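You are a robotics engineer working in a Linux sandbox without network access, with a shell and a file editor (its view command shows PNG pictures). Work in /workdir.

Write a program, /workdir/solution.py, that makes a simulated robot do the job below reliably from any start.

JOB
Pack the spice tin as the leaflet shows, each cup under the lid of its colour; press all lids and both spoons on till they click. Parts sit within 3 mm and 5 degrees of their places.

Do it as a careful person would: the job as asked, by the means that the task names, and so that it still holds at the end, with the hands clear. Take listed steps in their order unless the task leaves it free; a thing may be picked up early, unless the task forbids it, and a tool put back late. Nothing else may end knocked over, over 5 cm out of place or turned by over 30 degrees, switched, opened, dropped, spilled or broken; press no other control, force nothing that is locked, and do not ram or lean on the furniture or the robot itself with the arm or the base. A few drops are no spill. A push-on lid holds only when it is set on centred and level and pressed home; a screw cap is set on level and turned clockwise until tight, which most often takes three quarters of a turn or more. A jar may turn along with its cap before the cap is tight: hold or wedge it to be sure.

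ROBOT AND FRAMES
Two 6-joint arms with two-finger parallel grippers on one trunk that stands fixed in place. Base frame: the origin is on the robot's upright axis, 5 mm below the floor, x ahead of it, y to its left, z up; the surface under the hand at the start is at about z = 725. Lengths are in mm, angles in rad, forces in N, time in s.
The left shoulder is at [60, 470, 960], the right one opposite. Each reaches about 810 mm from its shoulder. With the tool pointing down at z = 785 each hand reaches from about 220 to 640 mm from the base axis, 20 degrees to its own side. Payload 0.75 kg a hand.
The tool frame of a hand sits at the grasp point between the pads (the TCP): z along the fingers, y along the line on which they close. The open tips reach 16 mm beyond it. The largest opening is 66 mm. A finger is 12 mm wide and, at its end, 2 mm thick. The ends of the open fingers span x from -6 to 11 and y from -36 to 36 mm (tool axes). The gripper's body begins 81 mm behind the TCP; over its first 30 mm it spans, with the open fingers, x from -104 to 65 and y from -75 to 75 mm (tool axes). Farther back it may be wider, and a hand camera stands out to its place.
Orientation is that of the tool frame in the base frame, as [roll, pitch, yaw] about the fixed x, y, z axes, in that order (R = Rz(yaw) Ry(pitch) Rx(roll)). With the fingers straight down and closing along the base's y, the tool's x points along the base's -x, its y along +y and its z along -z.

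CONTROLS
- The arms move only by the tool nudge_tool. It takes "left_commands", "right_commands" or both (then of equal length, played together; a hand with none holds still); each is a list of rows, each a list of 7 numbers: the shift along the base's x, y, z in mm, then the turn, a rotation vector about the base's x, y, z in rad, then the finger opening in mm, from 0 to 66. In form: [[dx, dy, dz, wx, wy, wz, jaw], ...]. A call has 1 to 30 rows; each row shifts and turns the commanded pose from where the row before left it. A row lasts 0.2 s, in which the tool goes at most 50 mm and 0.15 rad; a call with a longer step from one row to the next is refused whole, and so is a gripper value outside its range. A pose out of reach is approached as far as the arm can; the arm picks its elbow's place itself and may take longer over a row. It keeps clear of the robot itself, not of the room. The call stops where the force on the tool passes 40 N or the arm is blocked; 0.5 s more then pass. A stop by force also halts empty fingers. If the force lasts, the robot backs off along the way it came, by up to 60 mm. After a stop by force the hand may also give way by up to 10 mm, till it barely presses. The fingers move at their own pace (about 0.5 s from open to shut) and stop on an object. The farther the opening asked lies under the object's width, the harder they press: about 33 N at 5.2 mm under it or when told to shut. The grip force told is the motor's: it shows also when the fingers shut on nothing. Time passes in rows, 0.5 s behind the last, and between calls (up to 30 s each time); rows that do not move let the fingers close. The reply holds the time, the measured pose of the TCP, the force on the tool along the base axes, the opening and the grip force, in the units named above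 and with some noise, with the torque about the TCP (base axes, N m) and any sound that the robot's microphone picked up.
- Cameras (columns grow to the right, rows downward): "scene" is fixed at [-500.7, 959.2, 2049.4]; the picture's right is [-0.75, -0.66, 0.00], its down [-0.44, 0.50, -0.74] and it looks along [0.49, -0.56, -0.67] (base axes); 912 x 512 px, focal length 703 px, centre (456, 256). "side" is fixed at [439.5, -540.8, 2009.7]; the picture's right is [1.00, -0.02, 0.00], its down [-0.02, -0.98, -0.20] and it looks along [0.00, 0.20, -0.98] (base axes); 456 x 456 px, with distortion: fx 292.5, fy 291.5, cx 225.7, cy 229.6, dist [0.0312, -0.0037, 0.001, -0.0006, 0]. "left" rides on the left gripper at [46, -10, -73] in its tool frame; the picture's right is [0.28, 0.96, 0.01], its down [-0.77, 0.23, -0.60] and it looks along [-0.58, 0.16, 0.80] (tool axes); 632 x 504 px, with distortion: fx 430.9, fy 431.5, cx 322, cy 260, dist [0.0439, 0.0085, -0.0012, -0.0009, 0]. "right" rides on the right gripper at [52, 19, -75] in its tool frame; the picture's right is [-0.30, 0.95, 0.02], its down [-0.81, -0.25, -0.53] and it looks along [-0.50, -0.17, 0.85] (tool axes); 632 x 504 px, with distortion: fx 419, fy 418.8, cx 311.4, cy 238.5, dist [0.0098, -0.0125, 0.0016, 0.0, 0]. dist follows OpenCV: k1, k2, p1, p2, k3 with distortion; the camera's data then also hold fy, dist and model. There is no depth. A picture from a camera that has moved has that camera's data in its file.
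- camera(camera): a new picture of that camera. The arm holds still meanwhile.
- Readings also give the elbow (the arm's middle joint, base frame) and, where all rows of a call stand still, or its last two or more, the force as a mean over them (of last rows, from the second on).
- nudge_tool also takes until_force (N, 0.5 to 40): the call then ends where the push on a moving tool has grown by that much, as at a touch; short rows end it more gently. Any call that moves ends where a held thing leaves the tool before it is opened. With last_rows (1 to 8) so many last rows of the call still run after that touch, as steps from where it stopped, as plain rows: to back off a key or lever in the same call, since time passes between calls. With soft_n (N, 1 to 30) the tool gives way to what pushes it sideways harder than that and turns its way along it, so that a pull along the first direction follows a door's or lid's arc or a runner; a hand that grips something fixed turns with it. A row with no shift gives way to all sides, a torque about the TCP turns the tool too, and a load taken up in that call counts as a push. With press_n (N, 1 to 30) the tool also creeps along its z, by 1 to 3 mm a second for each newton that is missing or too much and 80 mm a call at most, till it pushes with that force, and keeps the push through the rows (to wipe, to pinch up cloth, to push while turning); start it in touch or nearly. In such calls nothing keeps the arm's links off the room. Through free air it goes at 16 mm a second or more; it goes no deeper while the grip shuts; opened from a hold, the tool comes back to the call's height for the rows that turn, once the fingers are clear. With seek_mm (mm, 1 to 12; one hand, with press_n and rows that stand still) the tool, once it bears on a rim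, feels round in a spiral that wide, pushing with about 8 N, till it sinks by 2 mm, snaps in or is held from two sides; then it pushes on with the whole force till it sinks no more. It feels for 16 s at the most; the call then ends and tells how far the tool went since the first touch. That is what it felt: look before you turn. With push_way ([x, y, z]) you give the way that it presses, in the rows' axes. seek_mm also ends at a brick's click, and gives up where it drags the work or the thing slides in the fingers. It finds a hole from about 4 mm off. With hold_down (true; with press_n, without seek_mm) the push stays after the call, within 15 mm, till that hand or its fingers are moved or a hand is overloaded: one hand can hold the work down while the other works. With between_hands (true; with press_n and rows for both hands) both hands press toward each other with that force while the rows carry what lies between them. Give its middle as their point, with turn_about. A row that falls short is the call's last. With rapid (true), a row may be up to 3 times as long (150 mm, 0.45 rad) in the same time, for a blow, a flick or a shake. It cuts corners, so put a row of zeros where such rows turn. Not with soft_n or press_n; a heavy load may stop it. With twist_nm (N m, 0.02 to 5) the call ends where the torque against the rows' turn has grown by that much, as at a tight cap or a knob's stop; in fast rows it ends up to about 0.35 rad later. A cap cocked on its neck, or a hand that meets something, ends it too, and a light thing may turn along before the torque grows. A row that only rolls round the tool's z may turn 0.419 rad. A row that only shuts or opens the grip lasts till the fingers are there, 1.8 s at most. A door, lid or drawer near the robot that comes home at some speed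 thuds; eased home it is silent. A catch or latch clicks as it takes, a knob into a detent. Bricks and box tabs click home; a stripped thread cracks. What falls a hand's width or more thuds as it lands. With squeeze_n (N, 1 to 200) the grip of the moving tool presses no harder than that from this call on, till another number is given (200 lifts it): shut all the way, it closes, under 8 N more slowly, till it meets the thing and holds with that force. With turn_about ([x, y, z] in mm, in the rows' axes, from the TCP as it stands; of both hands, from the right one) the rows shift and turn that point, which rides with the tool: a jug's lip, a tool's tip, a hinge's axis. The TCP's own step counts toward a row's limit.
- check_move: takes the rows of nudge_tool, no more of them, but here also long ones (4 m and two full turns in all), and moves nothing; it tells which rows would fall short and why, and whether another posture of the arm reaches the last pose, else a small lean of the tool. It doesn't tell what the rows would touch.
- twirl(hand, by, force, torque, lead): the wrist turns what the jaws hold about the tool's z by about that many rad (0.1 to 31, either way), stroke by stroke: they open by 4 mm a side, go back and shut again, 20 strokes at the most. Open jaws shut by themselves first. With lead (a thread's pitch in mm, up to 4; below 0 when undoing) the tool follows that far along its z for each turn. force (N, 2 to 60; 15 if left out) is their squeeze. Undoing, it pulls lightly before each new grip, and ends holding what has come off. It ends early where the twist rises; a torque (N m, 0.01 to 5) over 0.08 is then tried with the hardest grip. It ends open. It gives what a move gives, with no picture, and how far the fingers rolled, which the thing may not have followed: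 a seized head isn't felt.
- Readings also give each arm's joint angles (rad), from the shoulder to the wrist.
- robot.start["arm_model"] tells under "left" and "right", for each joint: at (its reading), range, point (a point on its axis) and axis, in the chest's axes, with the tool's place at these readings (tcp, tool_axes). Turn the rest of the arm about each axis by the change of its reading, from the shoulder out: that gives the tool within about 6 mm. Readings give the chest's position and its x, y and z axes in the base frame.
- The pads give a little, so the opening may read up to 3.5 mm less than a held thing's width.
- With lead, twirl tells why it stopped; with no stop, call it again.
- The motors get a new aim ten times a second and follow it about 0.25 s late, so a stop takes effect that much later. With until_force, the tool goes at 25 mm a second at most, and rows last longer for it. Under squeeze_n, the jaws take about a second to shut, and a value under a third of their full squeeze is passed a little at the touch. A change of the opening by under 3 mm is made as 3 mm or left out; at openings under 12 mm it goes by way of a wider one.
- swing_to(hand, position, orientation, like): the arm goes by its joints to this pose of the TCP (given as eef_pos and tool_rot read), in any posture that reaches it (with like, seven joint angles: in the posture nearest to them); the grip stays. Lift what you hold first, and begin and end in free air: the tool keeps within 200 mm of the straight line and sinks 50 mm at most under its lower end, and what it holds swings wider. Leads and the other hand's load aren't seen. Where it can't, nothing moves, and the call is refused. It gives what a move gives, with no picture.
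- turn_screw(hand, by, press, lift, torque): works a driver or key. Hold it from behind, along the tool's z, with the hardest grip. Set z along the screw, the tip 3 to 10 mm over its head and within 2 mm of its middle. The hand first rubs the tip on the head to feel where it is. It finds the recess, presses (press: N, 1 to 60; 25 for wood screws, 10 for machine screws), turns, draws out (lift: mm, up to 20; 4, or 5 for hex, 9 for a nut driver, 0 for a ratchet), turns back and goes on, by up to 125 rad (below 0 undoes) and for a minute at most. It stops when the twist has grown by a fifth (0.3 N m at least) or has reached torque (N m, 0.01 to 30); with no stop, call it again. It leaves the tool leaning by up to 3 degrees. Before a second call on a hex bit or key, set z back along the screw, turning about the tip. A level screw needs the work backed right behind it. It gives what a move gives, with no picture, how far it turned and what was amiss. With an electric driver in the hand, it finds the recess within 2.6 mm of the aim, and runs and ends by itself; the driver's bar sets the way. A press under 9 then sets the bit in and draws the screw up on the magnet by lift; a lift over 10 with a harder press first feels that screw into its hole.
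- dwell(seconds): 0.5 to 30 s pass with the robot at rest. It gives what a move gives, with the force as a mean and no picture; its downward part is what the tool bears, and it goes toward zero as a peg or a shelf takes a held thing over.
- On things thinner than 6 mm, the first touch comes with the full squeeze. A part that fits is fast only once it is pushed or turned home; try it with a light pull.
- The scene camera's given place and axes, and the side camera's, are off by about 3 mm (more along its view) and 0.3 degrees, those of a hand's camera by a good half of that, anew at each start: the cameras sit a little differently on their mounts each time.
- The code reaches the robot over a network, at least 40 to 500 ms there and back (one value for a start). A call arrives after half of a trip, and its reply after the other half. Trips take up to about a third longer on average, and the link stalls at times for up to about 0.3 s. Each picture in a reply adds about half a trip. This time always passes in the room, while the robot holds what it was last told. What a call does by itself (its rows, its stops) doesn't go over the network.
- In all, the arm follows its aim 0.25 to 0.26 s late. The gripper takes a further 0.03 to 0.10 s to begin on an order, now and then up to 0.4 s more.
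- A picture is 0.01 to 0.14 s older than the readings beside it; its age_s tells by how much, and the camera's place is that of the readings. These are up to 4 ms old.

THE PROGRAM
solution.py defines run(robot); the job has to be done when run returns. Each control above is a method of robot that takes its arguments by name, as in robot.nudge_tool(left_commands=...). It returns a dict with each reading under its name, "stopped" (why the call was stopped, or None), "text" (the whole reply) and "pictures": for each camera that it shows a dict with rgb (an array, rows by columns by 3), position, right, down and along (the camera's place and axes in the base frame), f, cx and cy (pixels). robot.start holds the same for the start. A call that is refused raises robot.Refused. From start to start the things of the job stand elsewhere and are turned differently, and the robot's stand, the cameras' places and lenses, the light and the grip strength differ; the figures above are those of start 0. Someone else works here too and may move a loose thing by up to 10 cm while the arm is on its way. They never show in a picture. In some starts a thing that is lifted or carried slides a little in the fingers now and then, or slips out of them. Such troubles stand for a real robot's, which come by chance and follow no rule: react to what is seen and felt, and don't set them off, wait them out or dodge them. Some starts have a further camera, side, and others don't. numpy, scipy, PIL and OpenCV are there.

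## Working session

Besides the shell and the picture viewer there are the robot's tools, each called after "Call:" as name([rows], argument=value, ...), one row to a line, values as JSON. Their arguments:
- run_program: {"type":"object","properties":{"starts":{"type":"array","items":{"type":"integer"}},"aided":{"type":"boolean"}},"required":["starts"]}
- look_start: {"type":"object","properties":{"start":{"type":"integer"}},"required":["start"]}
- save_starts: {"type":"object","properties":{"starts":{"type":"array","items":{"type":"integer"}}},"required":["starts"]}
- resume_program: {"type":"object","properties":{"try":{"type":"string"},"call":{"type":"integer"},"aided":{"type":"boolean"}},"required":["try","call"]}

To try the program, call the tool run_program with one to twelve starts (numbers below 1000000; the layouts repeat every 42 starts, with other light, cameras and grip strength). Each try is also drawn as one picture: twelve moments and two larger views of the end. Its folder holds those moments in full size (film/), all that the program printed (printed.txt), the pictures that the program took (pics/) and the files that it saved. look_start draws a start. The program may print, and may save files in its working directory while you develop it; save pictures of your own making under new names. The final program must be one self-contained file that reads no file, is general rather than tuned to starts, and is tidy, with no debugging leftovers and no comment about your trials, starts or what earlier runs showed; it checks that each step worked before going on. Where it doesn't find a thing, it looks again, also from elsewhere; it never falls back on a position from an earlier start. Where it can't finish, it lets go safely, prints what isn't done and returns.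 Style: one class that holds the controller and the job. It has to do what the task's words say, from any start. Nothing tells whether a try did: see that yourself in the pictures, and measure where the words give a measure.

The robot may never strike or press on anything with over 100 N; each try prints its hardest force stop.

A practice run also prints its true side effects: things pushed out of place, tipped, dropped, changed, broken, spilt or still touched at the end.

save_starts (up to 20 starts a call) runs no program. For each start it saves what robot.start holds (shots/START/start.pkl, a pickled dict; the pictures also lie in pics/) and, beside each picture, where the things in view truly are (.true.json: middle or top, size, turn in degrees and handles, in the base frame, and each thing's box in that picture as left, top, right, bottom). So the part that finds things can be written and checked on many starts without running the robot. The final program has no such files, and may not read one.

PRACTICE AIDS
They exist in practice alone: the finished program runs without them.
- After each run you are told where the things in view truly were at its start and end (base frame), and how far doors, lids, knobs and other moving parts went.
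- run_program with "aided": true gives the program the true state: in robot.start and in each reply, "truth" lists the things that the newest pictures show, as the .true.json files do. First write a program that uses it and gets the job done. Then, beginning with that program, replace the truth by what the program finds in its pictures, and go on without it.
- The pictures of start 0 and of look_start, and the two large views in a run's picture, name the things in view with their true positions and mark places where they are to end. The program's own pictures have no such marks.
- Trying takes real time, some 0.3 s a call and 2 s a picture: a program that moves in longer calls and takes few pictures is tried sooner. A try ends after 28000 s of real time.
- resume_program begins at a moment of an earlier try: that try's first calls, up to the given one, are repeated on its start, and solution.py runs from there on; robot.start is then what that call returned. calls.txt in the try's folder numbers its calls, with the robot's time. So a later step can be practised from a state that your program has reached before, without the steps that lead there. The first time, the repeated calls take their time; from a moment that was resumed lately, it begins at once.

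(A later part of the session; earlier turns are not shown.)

```bash
cd /workdir && cat dev/src/j_skills.py 2>/dev/null || cat src/j_skills.py
```

```text
    # ------------------------------------------------------------ the places in the tin

    def slot(self, index):
        """Where the foot of a cup belongs."""
        outward = way(self.heading + (index - 1) * np.pi / 3) * (index > 0)
        return self.tin.at + self.size * (UP * TIN_FLOOR + RING * outward)

    def gap_for(self, thing, place):
        """The spot near its place where a cup or a lid best passes its neighbours and the wall."""
        spots, radius = place + np.mgrid[-4:4.1:0.2, -4:4.1:0.2, 0:1].reshape(3, -1).T, thing.kind.radius * self.size
        room = [BORE * self.size - radius - norm((spots - self.tin.at)[:, :2])]
        room += [norm((spots - other.at)[:, :2]) - 2 * radius for other in self.parts if other.packed and other.kind is thing.kind]
        return spots[np.argmin((np.maximum(1.6 - np.array(room), 0) ** 2).sum(0) + 0.2 * norm(spots - place) ** 2)]

    def clips(self, glass):
        """The sites of the two spoons on the glass lid."""
        axes = glass.axes @ turn(UP * np.pi * (glass.axes[:, 1] @ way(self.heading) > 0))
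        return [Record(at=glass.at + self.size * axes @ [0, y, SPOON_SEAT], axes=axes, packed=True) for y in (-CLIP, CLIP)]

    def base_of(self, thing):
        """What a part is set on."""
        return self.cups[self.lids.index(thing)] if thing.kind is LID else self.glass if thing.kind is SPOON else self.tin

    def goals(self, thing):
        """The sites at which a part counts as packed."""
        if thing.kind is SPOON:
            return [self.clips(self.glass)[self.spoons.index(thing)]]
        if thing.kind is GLASS:
            return [Record(at=self.tin.at + UP * GLASS_SEAT * self.size, axes=turn(UP * (self.heading + angle)), packed=True)
                    for angle in (-np.pi / 2, np.pi / 2)]
        place = self.slot(self.cups.index(thing)) if thing.kind is CUP else self.base_of(thing).at + UP * LID_SEAT * self.size
        return [Record(at=self.gap_for(thing, place), axes=np.eye(3), packed=True)]

    def tops(self):
        """What shows of each packed cup: its lid, or else the cup."""
        return [lid if lid.packed else cup for cup, lid in zip(self.cups, self.lids) if cup.packed]

    def see_tin(self, views):
        """Fits the tin with what is packed to close views, as a whole and one by one. Returns the things found."""
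        shown = [self.glass] if self.glass.packed else [self.tin] + self.tops()
        outline = np.vstack([np.c_[edges[:, :3] @ thing.axes.T + (thing.at - self.tin.at) / self.size,
                                   edges[:, 3:6] @ thing.axes.T, edges[:, 6]]
                             for thing in shown for edges in [thing.kind.outline]])
        whole = Record(at=np.r_[self.tin.at[:2], self.table], axes=np.eye(3), size=self.size)
        support, seen = fit(views, whole, [2.5, 2.5, 1, 0, 0, 0, 0], outline, whole)
        trials = {thing: thing.but(at=thing.at + whole.at - self.tin.at) for thing in shown}
        for trial in trials.values():
            trial.support, trial.seen = fit(views, trial, [1.5, 1.5, 0, 0, 0, 0.02, 0], tin=whole)
        found = {thing: trial for thing, trial in trials.items() if trial.support > 0.65 and trial.seen > 0.3}
        if shown[0] not in found and (support < (0.55 if len(found) < 2 else 0.42) or seen * len(outline) < 30):
            return []
        for thing, trial in [(self.tin, whole), *found.items()]:
            self.adopt(thing, trial)
        for cup, lid in zip(self.cups, self.lids):
            if lid.packed:
                cup.at = lid.at - UP * LID_SEAT * self.size
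        turns = [wrap(heading_of(cup.at - self.tin.at) - heading_of(self.slot(i) - self.tin.at))
                 for i, cup in enumerate(self.cups) if i and cup.packed]
        self.heading += np.mean(turns or 0)
        return [self.tin] + [thing for thing, trial in trials.items() if trial.support > 0.48 and trial.seen > 0.3]

    # ------------------------------------------------------------ handling the parts

    def inspect(self, arm, thing, tips, axes):
        """Finds a thing from a short way back along the fingers."""
        place, arm.jaw = tips - axes @ [-5, 0, 60 + thing.kind.radius], OPEN
        self.travel(arm, place, axes)
        self.synchronise(arm)
        views, before = [self.look(arm)], thing.at
        found = thing in self.see_tin(views) if thing.packed else self.locate(views, thing)
        if not found:
            self.seek(self.tin if thing.packed else thing)
        if norm(thing.at - before) > (10 if found else 5):
            raise Trouble(f"the {thing.name} was moved")
        if not found:
            self.travel(arm, place, axes)
        return views

    def reach_for(self, arm, thing, axes, tips, opening):
        """Brings the fingertips straight down to a place on a thing. Returns where they have got to, from there."""
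        top, place, arm.jaw = thing.at[2] + thing.kind.height * self.size - tips[2], tips - axes @ TIP, opening
        self.move(arm, (in_reach(arm, place + UP * (top + 30), axes, REACH), axes, 20), (place + UP * (top + 11), axes, 8))
        for heights in ((top + 6, top + 2, 3, 0), [0]):
            miss = self.guide(arm, TIP, tips, axes, heights, 1.0)
            if miss[2] < 2 and norm(miss[:2]) < 3:
                return miss
            if held_up(arm, miss[2]):
                break
        self.rise(arm, 40)
        raise Trouble(f"the fingers did not get down to the {thing.name}")

    def drag_tin(self, goal):
        """Hooks the shut fingers inside the tin's rim and draws it along."""
        tin, onward = self.tin, way(heading_of(goal - self.tin.at))
        hook = self.size * (66 * onward + 48 * UP)
        arm, axes = self.best_pose(tin.at + hook, tin)
        self.inspect(arm, tin, tin.at + hook * UP, axes)
        self.reach_for(arm, tin, axes, tin.at + hook, 0)
        shift = (goal - tin.at) * [1, 1, 0]
        self.move(arm, (arm.p + shift + 9 * onward, axes, 4))
        self.adopt(tin, Record(at=tin.at + shift, axes=tin.axes))
        self.move(arm, (arm.p - 5 * onward + UP * 3, axes, 3), (arm.p + UP * 40, axes, 10))
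        self.seek(tin)

    def grasp(self, thing, carry):
        arm, grip, axes, expected = carry.arm, carry.grip, carry.take, thing.axes
        self.inspect(arm, thing, self.grip_point(grip, thing, axes) + axes @ [20, 0, -15] * (thing.kind is SPOON), axes)
        change = turn_of(thing.axes @ expected.T) if thing.kind in (GLASS, SPOON) else np.cross(expected[:, 2], thing.axes[:, 2])
        if norm(change) > 0.15:
            raise Trouble(f"the {thing.name} has turned")
        axes, width = turn(change) @ axes, grip.width * self.size
        self.reach_for(arm, thing, axes, *self.opening_for(thing, width, self.grip_point(grip, thing, axes), axes))
        self.set_jaws(arm, max(width - 9, 0))
        arm.load, arm.grip = thing, grip
        arm.hold, arm.hold_axes = arm.axes.T @ (thing.at - arm.p) * [1, 0, 1], axes.T @ thing.axes
        if not holds(arm) or abs(arm.width - width) > 5:
            self.release(arm, thing)
            raise Trouble(f"the fingers missed the {thing.name}")

    def hold_pose(self, arm, site, axes):
        """The tool's axes, near the given ones, at which its load stands as at the site, or nearly so if that is far out."""
        level = site.axes @ arm.hold_axes.T
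        if arm.load.kind in (CUP, LID):
            level = turn(UP * (heading_of(axes[:, 1]) - heading_of(level[:, 1]))) @ level
        for lift in np.linspace(0, 1.6 if site.packed else 4.5, 10):
            axes = turn(-lift / arm.load.kind.radius * way(bearing(arm, site.at) + np.pi / 2)) @ level
            if stretch(arm, site.at - axes @ arm.hold, axes) < EASY_REACH - 4:
                break
        return axes

    def vantage(self, arm, view, site, place, axes):
        """The tool place near the given one from which a site shows best past the load in the view."""
        base = self.base_of(arm.load)
        edge = base.at + base.size * base.kind.outline[:, :3] @ base.axes.T
        edge = edge[norm((edge - site.at)[:, :2]) < (55 if base is self.glass else np.inf)]
        places = place + np.mgrid[-130:131:10, -130:131:10, 0:1].reshape(3, -1).T
        seen = sample(view, project(view, (edge - places[:, None]) @ axes @ view.axes.T + view.p))[1].mean(1)
        costs = self.pose_costs(arm, places + axes @ TIP, np.tile(axes, (len(places), 1, 1)), arm.width, arm.load)
        costs = np.minimum(costs, 500) + 0.3 * np.maximum(self.overhang(places + axes @ arm.hold) + 20, 0)
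        costs += 10 * (norm(places - arm.p) < 30)
        return places[np.argmax(np.minimum(seen, 0.85) - 0.002 * norm(places - place) - costs / 20)]

    def bring(self, carry):
        """Carries the load over its site. Returns the site as a close look shows it, and the tool's axes for it."""
        arm, site, thing = carry.arm, carry.site, carry.arm.load
        height = max(self.tin.at[2] + TIN.height * self.size + (50 if thing.kind is SPOON else 22), site.at[2] + 45)
        self.rise(arm, height - load_place(arm)[2])
        place = np.r_[site.at[:2], height] - carry.leave @ arm.hold
        if site.packed:
            place = self.vantage(arm, self.see_load(arm)[0], site, place, carry.leave)
        self.travel(arm, place, carry.leave)
        view, seen = self.see_load(arm)
        if site.packed:
            if not seen:
                raise Trouble(f"the {thing.name} sits askew in the fingers")
            if not self.see_tin([view]):
                raise Trouble("the tin is not where it was")
            site = min(self.goals(thing), key=lambda goal: norm(goal.at - site.at) + np.abs(goal.axes - site.axes).sum())
        axes = self.hold_pose(arm, site, carry.leave)
        if stretch(arm, site.at - axes @ arm.hold, axes) > REACH + 3:
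            raise Trouble(f"the {thing.name} cannot be set down as it is held")
        inward = (self.tin.at - site.at) * [0.06, 0.06, 0] * (site.packed and thing.kind is not SPOON)
        self.move(arm, (in_reach(arm, np.r_[site.at[:2], height - 8] + inward - axes @ arm.hold, axes, REACH), axes, 15))
        self.guide(arm, arm.hold, site.at + inward * 0.7, axes, [thing.kind.entry * self.size * site.packed + 12], 1.0)
        return site, axes

    def line_up(self, arm, site, axes):
        """Lets the load down till it is just over its site and in line with it. Returns how far it has yet to sink."""
        entry = arm.load.kind.entry * self.size
        for tolerance in (0.8, 1.0, 1.3, 2.0):
            miss = self.guide(arm, arm.hold, site.at + UP * entry, axes, (9, 6.5, 4, 2), 0.5)
            if norm(miss[:2]) < tolerance and miss[2] < 4:
                return entry
            self.move(arm, (arm.p + UP * 16, axes, 5), (arm.p + UP * 10, axes, 3))
        raise Trouble(f"the {arm.load.name} could not be lined up")

    def sink_cup(self, arm, site, axes):
        """Lowers a cup to the tin's floor or, between others, till the fingertips are just over their rims."""
        cup, entry = arm.load, self.line_up(arm, site, axes)
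        before = arm.hold_axes[:, 2]
        if (self.guide(arm, arm.hold, site.at, axes, [entry - 8], 2.0)[2] > entry - 4
                or not self.see_load(arm)[1] or norm(arm.hold_axes[:, 2] - before) > 0.1):
            raise Trouble(f"the {cup.name} caught on its neighbours")
        tips = ((finger_corners(arm.width) - arm.hold) @ axes[2]).min()
        least = (entry + 1 - tips) * (len(self.tops()) > 1)
        self.guide(arm, arm.hold, self.slot(self.cups.index(cup)), axes, least + np.array([9, 6, 3, 0]), 0.6)

    def press(self, arm, point, goal, clicks):
        """Bears down harder and harder, keeping a point that rides with the tool over the goal, till there is a click."""
        slack, arm.doubt = arm.aim - arm.q, 0.0
        for _ in range(18):
            if self.clicks > clicks or arm.force[2] > 32:
                break
            lever = arm.axes @ point
            J = arm.J[:3] + np.cross(arm.J[3:].T, lever).T
            step = 0.7 * np.linalg.pinv(J[:2] * STEERS) @ excess((goal - arm.p - lever)[:2], 0.3) - 3 * J[2] / STIFFNESS
            step[2] -= 100 * excess(arm.force[:2], 10) @ way(bearing(arm, arm.p))[:2] / STIFFNESS[2]
            self.send(arm, [arm.aim + step] * 2)
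        self.send(arm, [arm.q + slack] * 2)

    def settle(self, arm):
        """Lifts a cup that is held by its lid just off the floor and eases it to its slot."""
        slot, axes, floor = self.slot(self.lids.index(arm.load)), arm.axes, arm.p[2]
        for _ in range(5):
            self.move(arm, (np.r_[(slot - axes @ arm.hold)[:2], floor + 2.5], axes, 2))
            if arm.p[2] > floor + 1.3 and norm((load_place(arm) - slot)[:2]) < 1.2:
                break

    def release(self, arm, site):
        thing, arm.load = arm.load, None
        thing.at, thing.axes, thing.packed = np.r_[load_place(arm)[:2], site.at[2]], site.axes, site.packed
        self.set_jaws(arm, arm.grip.width * self.size + arm.grip.room)
        self.rise(arm, 40)

    def push_in(self, spoon, clicks):
        """Presses with shut fingertips on the middle of a spoon that lies loose in its clip."""
        top = UP * (SPOON.height * self.size + 2)
        arm, axes = self.best_pose(spoon.at + top, spoon)
        self.see_tin(self.inspect(arm, spoon, spoon.at + top, axes))
        clip = self.goals(spoon)[0]
        if norm((spoon.at - clip.at)[:2]) > 2.2:
            raise Trouble(f"the {spoon.name} lies off its place")
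        lowest_edge = axes[:, 0] * np.clip(-50 * axes[2, 0], -5, 5)
        self.reach_for(arm, spoon, axes, clip.at + top - lowest_edge, 0)
        self.attempt(self.press, arm, TIP, clip.at - lowest_edge, clicks)
        self.rise(arm, 40)

    def click_home(self, arm, site, axes, leeway):
        """Sets a lid or a spoon on its site and presses it till it clicks."""
        thing, clicks = arm.load, self.clicks
        entry = self.line_up(arm, site, axes)
        if self.guide(arm, arm.hold, site.at, axes, [1.0], 2.0)[2] > entry + leeway:
            raise Trouble(f"the {thing.name} caught on an edge")
        if thing.kind is SPOON:
            self.release(arm, site.but(packed=False))
            if self.clicks == clicks:
                self.attempt(self.push_in, thing, clicks)
        else:
            self.attempt(self.press, arm, arm.hold, site.at, clicks)
        if self.clicks == clicks:
            raise Trouble(f"the {thing.name} did not click")
        thing.packed = True

    def put(self, carry, leeway=0.0):
        arm, thing = carry.arm, carry.arm.load
        site, axes = self.bring(carry)
        if not site.packed:
            if self.guide(arm, arm.hold, site.at, axes, (4, -1), 3.0)[2] > 7:
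                raise Trouble(f"something is in the way of the {thing.name}")
        elif thing.kind is CUP:
            self.sink_cup(arm, site, axes)
        else:
            self.click_home(arm, site, axes, leeway)
            if thing.kind is LID:
                self.attempt(self.settle, arm)
        if arm.load:
            self.release(arm, site)
```

```bash
cd /workdir && cat src/a_head.py src/e_parts.py src/h_see.py src/k_job.py
```

```text
"""Packs the spice tin with two soft arms that are guided by their hand cameras."""
from itertools import product

import cv2
import numpy as np
from scipy import sparse
from scipy.optimize import linear_sum_assignment
from scipy.sparse.csgraph import connected_components
from scipy.spatial import ConvexHull, cKDTree
from scipy.spatial.transform import Rotation

HANDS = ("right", "left")
JOINTS = [0, 1, 3, 4, 5, 6]  # the readings list a seventh joint that cannot move
UP = np.array([0.0, 0.0, 1.0])
OPEN = 66.0
REACH = 590.0  # of the wrist from the shoulder
EASY_REACH = 570.0  # beyond this, the joints' friction reads as nearly enough force to stop the arm
HIGH = 1085.0  # a tool at this height clears everything on the table
STAND = (182.0, 815.0, 28.0)  # the robot's own plate: its front edge, middle height and half thickness
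DETOUR = 4.0  # what setting a part down on its way costs, in the planner's measure of awkwardness
REDRAW = 8.0  # what drawing the tin along costs once there are cups in it
SHIFT = 90.0  # the farthest that the tin is drawn at a time
AWKWARD = 12.0  # before a carry that costs more, the tin is drawn to a handier place
HOPELESS = 150.0  # a carry that costs more is not tried
STIFFNESS = 1000.0 * np.array([200, 265, 400, 150, 100, 100])  # of the joints, in N mm a radian
PLAY = np.array([1.5, 0.8, 0.8, 3.0, 0.8, 3.0]) / 1000  # how far each joint moves till its friction has built up
BENDS = np.array([0, 1, 1, 0, 1, 0])  # the joints that bear the arm's weight
STEERS = np.array([1, 0, 0, 0, 1, 0])  # the joints that give way most readily to a level push
TIP = np.array([3.0, 0.0, 16.5])  # the point between the fingertips, in tool axes
# Sections of a finger: z, its edges in x, and its faces in y from half the opening.
FINGER = np.array([[16.5, -2.0, 8.0, 0.15, 2.3], [-38.5, -21.5, 19.3, 5.5, 25.5],
                   [-49.0, -25.5, 30.0, 6.5, 27.5], [-61.0, -29.0, 30.0, 7.0, 28.0]])


class Record:
    """A bundle of named values."""

    def __init__(self, **values):
        self.__dict__.update(values)

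    def but(self, **changes):
        return Record(**{**vars(self), **changes})


def cheapest(choices):
    return min(choices, key=lambda choice: choice.cost)


# ---------------------------------------------------------------- the parts at their usual size

def kind_of(radius, height, mark, outline=None, step=1.0, headings=(0.0,), **more):
    """mark: the level edges that are searched for; outline: all edges that are fitted."""
    return Record(radius=radius, height=height, mark=mark, outline=mark if outline is None else outline,
                  step=step, headings=headings, **more)


def grip_of(x, height, ahead, width, room, headings=np.arange(24) * np.pi / 12, tilts=(0.0,)):
    """Where the fingertips hold, how far they go ahead as they lean, their opening there and what frees them."""
    axes = [[turn([tilt, 0, 0]) @ tool_axes(heading, lean) for lean in LEANS] for tilt, heading in product(tilts, headings)]
    return Record(x=x, height=height, ahead=ahead, width=width, room=room, axes=np.array(axes))


def drum(radius, foot, top, x=0.0):
    """The corners of an upright cylinder."""
    return np.vstack([ring(radius, z, x=x)[:, :3] for z in (foot, top)])


# patch: where the colour is read; solids: upright cylinders as x, y, radius and top; opaque: convex pieces;
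# entry: how far a part sinks into its place; grips: the first one serves to pack it.
LEANS = np.arange(-0.42, 0.85, 0.06)
BORE = 83.2
RING = 55.3  # from the tin's middle to that of an outer cup
CLIP = 49.6  # from the glass lid's middle to that of a clip
CLIPS = np.vstack([box(-6.7, 6.7, y - 1.4, y + 1.4, 18.4, 4.0)
                   for y in (-CLIP - 5.85, -CLIP + 5.85, CLIP - 5.85, CLIP + 5.85)])
FRAME = [np.array([radius * way(angle + step) + UP * z for radius in (73, 92) for step in (0, np.pi / 12) for z in (8, 14)])
         for angle in np.arange(24) * np.pi / 12]
HANDLE = np.vstack([line((-35, -3.85, 10), (8, -3.85, 10), 9.2), line((8, 3.85, 10), (-35, 3.85, 10), 9.2),
                    line((-36, 3.3, 10), (-36, -3.3, 10), 9.2, 1.0)])
KNOB = ring(6.3, 18.4)
TIN = kind_of(86.5, 58.0, ring(85.8, 57.2), np.vstack([ring(85.8, 57.2), ring(BORE, 57.2)]), 2.0,
              patch=ring(30.0, 3.0), solids=[(0, 0, 86.5, 58.0)])
CUP = kind_of(26.8, 36.0, ring(24.1, 36.0), np.vstack([ring(24.1, 36.0), ring(26.8, 36.0)]),
              patch=ring(9.0, 27.0), solids=[(0, 0, 26.8, 36.0)], opaque=[drum(26.8, 0, 36)],
              entry=36.0, grips=[grip_of(0, 25.5, 4, 53.6, 7)])
LID = kind_of(26.5, 19.0, ring(26.5, 7.0), np.vstack([ring(26.45, 7.3, 1.0), KNOB]),
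              patch=ring(20.0, 7.3), solids=[(0, 0, 26.5, 7.3), (0, 0, 6.5, 19.0)], opaque=[drum(26.5, 0, 7.3)],
              entry=4.4, grips=[grip_of(0, 8, 4, 13, 14)])
GLASS = kind_of(91.0, 35.0, np.vstack([ring(73.0, 14.0), ring(88.2, 14.0)]),
                np.vstack([ring(73.0, 14.0), ring(88.2, 14.0), ring(11.8, 33.7, 19.5), CLIPS]), 2.0,
                patch=ring(80.0, 14.0), opaque=FRAME + [drum(12, 14, 35)],
                solids=[(0, 0, 91.0, 14.0), (0, 0, 12.0, 35.0), (0, -CLIP, 9.0, 18.4), (0, CLIP, 9.0, 18.4)],
                entry=10.0, grips=[grip_of(0, 19, 6, 24, 14)])
GLASS_CLIPS = kind_of(60.0, 18.4, CLIPS, headings=np.arange(0, np.pi, 0.025))
SPOON = kind_of(36.0, 10.5, np.vstack([HANDLE, ring(11.9, 10.5, x=24), ring(9.8, 10.5, x=24)]),
                headings=np.arange(0, 2 * np.pi, 0.04), patch=line((-33, 0, 10), (10, 0, 10)),
                solids=[(24, 0, 12.0, 10.5)] + [(x, 0, 4.5, 10.0) for x in range(-32, 12, 6)],
                opaque=[drum(12, 0, 10.5, 24), np.vstack([HANDLE[:, :3], HANDLE[:, :3] * [1, 1, 0]])],
                entry=4.5, grips=[grip_of(-19.5, 2.2, 2, 8, 12, (0, np.pi)), grip_of(-30, 2.2, 2, 8, 12, (0, np.pi)),
                                  grip_of(-4, 4.5, 2, 8, 12, (0, np.pi), (-0.42, -0.2, 0, 0.2, 0.42))])
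NUDGE = grip_of(0, 10.5, 4, 13, 14)  # round a lid's knob, clear of its disc
POSES = NUDGE.axes.reshape(-1, 3, 3)
CUP_TRAY = kind_of(170.0, 14.0, np.vstack([box(-d, d, -d - 10, d + 10, 14.0, pitch=4.0) for d in (108, 112)]),
                   step=4.0, headings=np.arange(-0.7, 0.7, 0.025), half=np.array([116.0, 126.0]))
LID_TRAY = kind_of(240.0, 14.0, np.vstack([box(-d, d, -d - 94, d + 94, 14.0, pitch=4.0) for d in (108, 112)]),
                   step=4.0, headings=np.arange(-0.7, 0.7, 0.02), half=np.array([115.0, 209.0]))

# The leaflet's order: the middle, then counter-clockwise from under a clip.
COLOURS = ("white", "yellow", "black", "red", "green", "orange", "brown")
CUP.colours = np.array([(232, 225, 212), (213, 147, 19), (69, 54, 46), (166, 46, 29),
                        (135, 148, 78), (181, 83, 35), (133, 97, 55)])
LID.colours = np.array([(234, 227, 211), (228, 183, 58), (75, 71, 66), (198, 73, 59),
                        (94, 154, 85), (232, 130, 64), (139, 99, 68)])
TRAY_FLOOR = 4.0
TIN_FLOOR = 4.0
LID_SEAT = 30.9  # a closed lid's foot above its cup's
GLASS_SEAT = 48.0  # the closed glass lid's foot above the tin's
SPOON_SEAT = 14.0  # a clipped spoon's foot above the glass lid's

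    # ------------------------------------------------------------ seeing

    def look(self, arm):
        view = view_of(self.listen(self.robot.camera(camera=arm.hand))["pictures"][arm.hand], arm)
        hide_fingers(view, 8)
        return view

    def sweep(self, arm, gazes):
        """Takes a picture for each spot, height, swing and lean."""
        views, arm.jaw = [], OPEN
        for spot, height, swing, lean in gazes:
            self.attempt(self.travel, arm, *gaze(arm, np.r_[spot[:2], self.table], height, swing, lean))
            views.append(self.look(arm))
        return views

    @staticmethod
    def outside(tray, places):
        return (np.abs((places - tray.at) @ tray.axes)[..., :2] - tray.half).max(-1)

    def search(self, views, kind, middle, half, count, rough=False):
        """Things of a kind that stand at about the height of middle, with their edges fitted."""
        found = detect(views, kind, self.size, middle, half, count)
        for thing in found:
            near = nearest_views(views, thing)
            if kind is GLASS:
                thing.axes = (detect(near, GLASS_CLIPS, self.size, thing.at, 3) + [thing])[0].axes
            if kind is CUP:  # the spice's edge looks like the rim's inner one, but has no outer one beside it
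                thing.at = (detect(near, CUP.but(mark=CUP.outline), self.size, thing.at, 14) + [thing])[0].at
            slack = [1.5, 1.5, 2.5 if rough else 1, 0, 0, 0.02, 0.012 if rough else 0.002]
            thing.support, thing.seen = fit(near, thing, slack, tin=self.tin)
            thing.colour, thing.packed = colour_of(near, thing), False
        return [thing for thing in found if thing.support + thing.score > 0.9 and thing.seen > 0.25]

    def find_tin_and_trays(self, side):
        """Looks over the whole table from high up."""
        for arm in self.arms:
            self.views += self.sweep(arm, [((x, -arm.side * y), HIGH, side * swing, lean) for x, y, swing, lean in (
                (400, 470, -0.6, -0.3), (560, 450, 0.5, -0.1), (560, 270, -0.8, 0.0), (380, 280, 0.9, -0.3),
                (370, 80, -0.5, -0.2), (540, 60, 0.4, 0.1), (450, -120, -0.3, 0.15))])
        calibrate(self.arms, self.views)
        tins = [tin for z in range(696, 745, 8) for size in np.arange(0.9, 1.11, 0.025)
                for tin in detect(self.views, TIN, size, np.array([450.0, -70.0, z]), 320)]
        layouts = []
        for tin in sorted(tins, key=lambda tin: -tin.score):
            if tin.score > 0.4 and all(norm((tin.at - layout[0].at)[:2]) > 40 for layout in layouts):
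                fit(nearest_views(self.views, tin), tin, [2, 2, 4, 0, 0, 0, 0.02], TIN.mark)
                layouts.append([tin] + detect(self.views, CUP_TRAY, 1.0, tin.at + [0, -250, 0], 200)
                               + detect(self.views, LID_TRAY, tin.size, tin.at + [0, 330, 0], 220))
        best = max(layouts, key=lambda layout: sum(thing.score for thing in layout), default=[])
        if len(best) < 3:
            raise Trouble("the tin and the trays were not found")
        self.tin, *self.trays = best
        self.table, self.size = self.tin.at[2], self.tin.size

    def find_parts(self, side):
        """Looks at the work from closer by, calibrates the arms on it and names the parts."""
        tin, cups, lids = self.tin.at, self.trays[0].at, self.trays[1].at + 90 * self.trays[1].axes[:, 1]
        for arm, own, other in ((self.left, lids, tin), (self.right, cups, (tin + lids) / 2)):
            self.views += self.sweep(arm, [(spot, self.table + height, side * swing, lean) for spot, height, swing, lean in (
                (other, 230, 0.3, 0.45), (tin, 150, -0.2, 0.5), (tin, 190, 0.8, 0.1), ((tin + own) / 2, 170, -1.1, 0.0),
                ((tin + own) / 2, 200, 1.3, -0.25), (own, 150, 0.0, 0.3), (own, 170, -0.7, -0.25), (own, 200, 0.7, -0.1))])
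        points = calibrate(self.arms, self.views)
        fit(nearest_views(self.views, self.tin), self.tin, [3, 3, 3, 0, 0, 0, 0.01], TIN.mark)
        self.table = self.tin.at[2]
        cups, lids, glass, spoons = [
            self.search(self.views, kind, np.r_[self.trays[kind is not CUP].at[:2], self.table + TRAY_FLOOR], half, count, True)
            for kind, half, count in ((CUP, 260, 9), (LID, 330, 9), (GLASS, 240, 1), (SPOON, 330, 2))]
        if min(len(cups), len(lids)) < 7 or len(glass + spoons) < 3:
            raise Trouble(f"only {len(cups)} cups, {len(lids + glass)} lids and {len(spoons)} spoons were found")
        self.cups, self.lids = sort_by_colour(cups, CUP.colours), sort_by_colour(lids, LID.colours)
        self.glass, self.spoons = glass[0], spoons
        self.parts = self.cups + self.lids + glass + spoons
        self.size = np.median([thing.size for thing in self.cups + self.lids + glass * 7])
        names = [f"{colour} {what}" for what in ("cup", "lid") for colour in COLOURS]
        for thing, name in zip(self.parts + [self.tin], names + ["glass lid", "first spoon", "second spoon", "tin"]):
            thing.name, thing.size, thing.packed, thing.failed_with = name, self.size, thing is self.tin, []
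            near = nearest_views(self.views, thing)
            fit(near, thing, [0.7, 0.7, 0.7, 0, 0, 0.005, 0])
            thing.colour = colour_of(near, thing)
        self.table = self.tin.at[2]
        for tray in self.trays:
            tray.at[2] = self.table
            fit_tray(self.views, tray)
        self.area = work_area(self.views, self.tin.at, self.trays)
        apart = np.min([self.outside(tray, points) for tray in self.trays] + [norm((points - tin)[:, :2]) - 100], 0)
        tall = points[:, 2] > self.table + np.where(apart > 0, 15, 80)
        self.clutter = cKDTree(points[tall & (points[:, 2] < HIGH - 50)])

    def survey(self):
        self.table = 720.0
        for arm in self.arms:
            self.park(arm)
            self.synchronise(arm)
        if not any(self.attempt(self.find_tin_and_trays, side) and self.attempt(self.find_parts, side) for side in (1, -0.6)):
            raise self.trouble

    def nearest_arm(self, place):
        return min(self.arms, key=lambda arm: norm(place - arm.shoulder))

    def is_other(self, views, found, thing):
        """Whether a sighting is of an open cup, or of a part that is known to be there, rather than of a thing."""
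        if thing.kind is LID and norm((found.at - self.tin.at)[:2]) < BORE and knob_share(views, found) < 0.55:
            return True
        return any(norm(other.at - found.at) < 9 for other in self.parts if other is not thing and other.kind is thing.kind)

    def sightings(self, views, thing, middle, half):
        """Whatever has a thing's shape and stands level within half of middle."""
        return [found for found in self.search(views, thing.kind, middle, half, 1 + int(half / 15))
                if not self.is_other(views, found, thing)]

    def tilted_sightings(self, views, thing, middle):
        """Whatever has a thing's shape and colour around middle, though it leans on something."""
        for view in views[-2:]:
            for found in detect([view], thing.kind.but(step=2 * thing.kind.step), self.size, middle, 220, 12):
                found.colour = colour_of([view], found)
                if found.score > 0.2 and self.has_colour(found, thing):
                    found = fit_tilted(nearest_views(views, found, 3), found, view, self.tin)
                    if found.support > 0.7 and found.seen > 1.2 and not self.is_other(views, found, thing):
                        found.support, found.packed = found.support - 0.12, False
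                        if any(self.grip_costs(arm, thing, found).costs.min() < HOPELESS for arm in self.arms):
                            yield found

    def has_colour(self, found, thing):
        """Whether the colour of a sighting is nearer to a thing's than to that of any other cup or lid."""
        rivals = [other for other in self.cups + self.lids if other.kind is thing.kind and not other.packed]
        return contrast(found.colour, thing.colour) <= min([0.3] + [contrast(found.colour, other.colour) for other in rivals])

    def adopt(self, thing, found):
        """Sets a thing on a sighting. The tin takes along what is packed in it."""
        for other in self.parts:
            if thing is self.tin and other.packed:
                other.at = other.at + found.at - thing.at
        flip = thing.kind is GLASS and found.axes[:, 0] @ thing.axes[:, 0] < 0
        thing.at, thing.axes = found.at, found.axes @ turn(UP * np.pi * flip)

    def locate(self, views, thing):
        """Sets a thing where the views show it, close to where it is thought to be. True if it is there."""
        if thing.axes[2, 2] < 0.999:
            trial = thing.but()
            found = [trial] if fit(views, trial, [2, 2, 0.7, 0.04, 0.04, 0.03, 0], tin=self.tin)[0] > 0.6 else []
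        else:
            found = self.sightings(views, thing, thing.at, 12)
        if found:
            self.adopt(thing, found[0])
        return bool(found)

    def find_again(self, views, thing, spot):
        """Sets a thing where the views show it, anywhere around a spot. True if it is there."""
        found = []
        for height in [0] if thing is self.tin else [3, max(self.goals(thing)[0].at[2] + 2 - self.table, 39)]:
            middle = np.r_[spot[:2], self.table + height]
            found += [level for level in self.sightings(views, thing, middle, 220)
                      if (level.score + level.support > 1.05 or norm(level.at - thing.at) < 12)
                      and (thing is self.tin or self.has_colour(level, thing))]
            found += [] if thing is self.tin else self.tilted_sightings(views, thing, middle + 7 * UP)
        if found:
            self.adopt(thing, max(found, key=lambda found: found.support))
        return bool(found)

    def find_ring(self, views):
        """Turns what is packed round the tin's middle to where its edges and its colours show."""
        def turned(thing, angle):
            return thing.but(at=middle + turn(UP * angle) @ (thing.at - middle), axes=turn(UP * angle) @ thing.axes)

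        def misfit(angle):
            return np.mean([contrast(colour_of(views, turned(top, angle)), top.colour) for top in tops]) - score(angle)

        def score(angle):
            columns, rows, _ = (rims[:, :3] @ turn(UP * angle).T * self.size + len(field) // 2).round().astype(int).T
            return -(field[rows, columns] * way(2 * (heading_of(rims[:, 3:]) + angle))).sum(1).mean()

        middle, tops = self.tin.at, self.tops()[1:]
        rims = np.vstack([top.kind.mark[:, :6] + np.r_[(top.at - middle) / self.size, 0, 0, 0] for top in tops])
        field = edge_field(views, middle + UP * rims[:, 2].mean() * self.size, 1.3 * TIN.radius * self.size, 1.0)
        best = min((max(angles, key=score) for angles in np.arange(-50, 550).reshape(6, -1) * np.pi / 300), key=misfit)
        self.heading += best
        for thing in self.parts:
            if thing.packed:
                vars(thing).update(vars(turned(thing, best)))

    def seek(self, thing):
        """Looks for a thing that is not where it was: near by at first, then all over the work."""
        views = []
        for spot in [thing.at, self.tin.at] + [tray.at for tray in self.trays]:
            views += self.sweep(self.nearest_arm(spot), [(spot, self.table + 260, swing, 0.1) for swing in (-0.7, 0.7)])
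            if self.find_again(views, thing, spot):
                break
        else:
            raise Trouble(f"the {thing.name} was not found")
        if thing is self.tin and len(self.tops()) > 1:
            self.find_ring(self.look_at_tin())
        for other in self.parts:
            if not (other.packed or other is thing or norm(other.at - spot) > 170 or self.locate(views, other)):
                self.find_again(views, other, spot)

    def see_load(self, arm):
        """Measures how the load sits in the fingers. Returns the view, with the load masked out, and if it was seen."""
        view, thing = self.look(arm), arm.load
        if not holds(arm):
            raise Trouble(f"the {thing.name} slipped from the fingers")
        eye, lens = bracket(arm)
        trials = [thing.but(at=arm.hold - slide * view.axes[2], axes=arm.hold_axes) for slide in (0, 0, 4, 8)]
        for doubt, trial in enumerate(trials):
            slack = [2.6, 0.8, 3, 0.02, 0.08, 0.015, 0] if doubt else [1.3, 0.7, 1.5, 0.015, 0.04, 0.012, 0]
            trial.cost = 0.035 * np.sqrt(doubt) - fit([view.but(C=eye, R=lens)], trial, slack)[0]
        best = cheapest(trials)
        if best.cost < -0.5 and arm.grip is thing.kind.grips[0]:
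            arm.hold, arm.hold_axes = best.at, best.axes
        for piece in thing.kind.opaque:
            hide(view, view.p + (arm.hold + thing.size * piece @ arm.hold_axes.T) @ view.axes.T, 4)
        return view, best.cost < -0.5

    # ------------------------------------------------------------ the job

    def attempt(self, step, *values):
        """Runs a step. False if it met with trouble."""
        try:
            step(*values)
        except Trouble as trouble:
            self.trouble = trouble
            return False
        return True

    def draw_tin_near(self):
        for _ in range(3):
            place = self.place_for_tin()
            if self.glass.packed or norm(place - self.tin.at) < 8:
                return
            self.attempt(self.drag_tin, place - excess(place - self.tin.at, SHIFT))

    def set_aside(self, back):
        """Puts the load back where it was taken, or else on a free spot, or else on whatever is under it."""
        arm = back.arm
        for spot in [back.site.at, *self.resting_spots(arm.load, arm, arm)]:
            if holds(arm):
                self.attempt(self.put, back.but(site=back.site.but(at=spot)))
        site = back.site.but(at=np.r_[load_place(arm)[:2], self.table])
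        if holds(arm):
            self.attempt(self.guide, arm, arm.hold, site.at, arm.axes, range(120, -1, -4), 3.0)
        if arm.load:
            self.release(arm, site)

    def transfer(self, thing):
        """Brings a part to its place, or a stage nearer to it."""
        carry = cheapest(self.plans(thing, self.goals(thing)))
        if carry.cost > AWKWARD:
            self.draw_tin_near()
            carry = cheapest(self.plans(thing, self.goals(thing)))
        if carry.cost > HOPELESS:
            raise Trouble(f"the {thing.name} cannot be reached")
        if thing is self.glass:
            self.tidy()
        self.grasp(thing, carry)
        back = carry.but(site=thing.but(axes=turn(UP * heading_of(thing.axes[:, 0]))), leave=carry.arm.axes)
        for leeway in (-0.8, -0.2, 2.0):
            if holds(carry.arm):
                self.attempt(self.put, carry, leeway)
        if carry.arm.load:
            thing.failed_with.append(carry.arm)
            self.set_aside(back)
            self.review()
            self.seek(thing)
        elif thing.packed and thing.kind is CUP and thing not in self.review([0.0]) and thing not in self.review():
            thing.packed = False
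            self.seek(thing)
            thing.packed = bool(norm(thing.at - self.goals(thing)[0].at) < 3 and thing.axes[2, 2] > 0.999)

    def pack(self, things):
        for thing in things:
            for _ in range(10):
                if not thing.packed:
                    self.attempt(self.transfer, thing)
            if not thing.packed:
                raise self.trouble

    def look_at_tin(self, swings=(-0.4, 0.4)):
        return self.sweep(self.nearest_arm(self.tin.at), [(self.tin.at, self.table + 175, swing, 0.25) for swing in swings])

    def review(self, swings=(-0.4, 0.4)):
        """Looks the tin over. Returns the things found."""
        found = self.see_tin(self.look_at_tin(swings))
        if not found:
            self.seek(self.tin)
            found = self.see_tin(self.look_at_tin())
        return found

    def off_slot(self, lid):
        return (lid.at - self.slot(self.lids.index(lid))) * [1, 1, 0]

    def straighten(self, lid):
        """Shuts the fingers on a closed cup's knob with their middle over its slot, which draws the cup there."""
        opening, askew = NUDGE.width + NUDGE.room, norm(np.cross(POSES[:, :, 1], self.off_slot(lid)))
        arm, axes = self.best_pose(self.grip_point(NUDGE, lid, POSES), lid, opening, 10 * askew ** 2)
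        self.inspect(arm, lid, self.grip_point(NUDGE, lid, axes), axes)
        across = axes[:, 1]
        home = self.grip_point(NUDGE, lid, axes) - self.off_slot(lid) @ across * across
        if any(abs(self.reach_for(arm, lid, axes, home, opening) @ across) < tolerance for tolerance in (0.5, 0.7, 1.0)):
            self.set_jaws(arm, NUDGE.width - 9)
            self.set_jaws(arm, opening)
        self.rise(arm, 40)

    def tidy(self):
        """Eases cups that stand off their slots back to them."""
        for tolerance in np.linspace(1.5, 2.1, 12):
            self.review()
            lid = max(self.lids, key=lambda lid: norm(self.off_slot(lid)))
            if norm(self.off_slot(lid)) < tolerance:
                return
            self.attempt(self.straighten, lid)

    def run(self):
        try:
            self.survey()
            self.draw_tin_near()
            self.choose_heading()
            self.pack(self.cups + self.lids + [self.glass] + self.spoons)
        except Trouble as trouble:
            left = ", ".join(thing.name for thing in self.parts if not thing.packed)
            print(f"Stopped because {trouble}. Not packed: {left or 'all parts'}.")
        for arm in sorted(self.arms, key=lambda arm: arm.parked):
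            self.attempt(self.park, arm)


def run(robot):
    Packer(robot).run()
```

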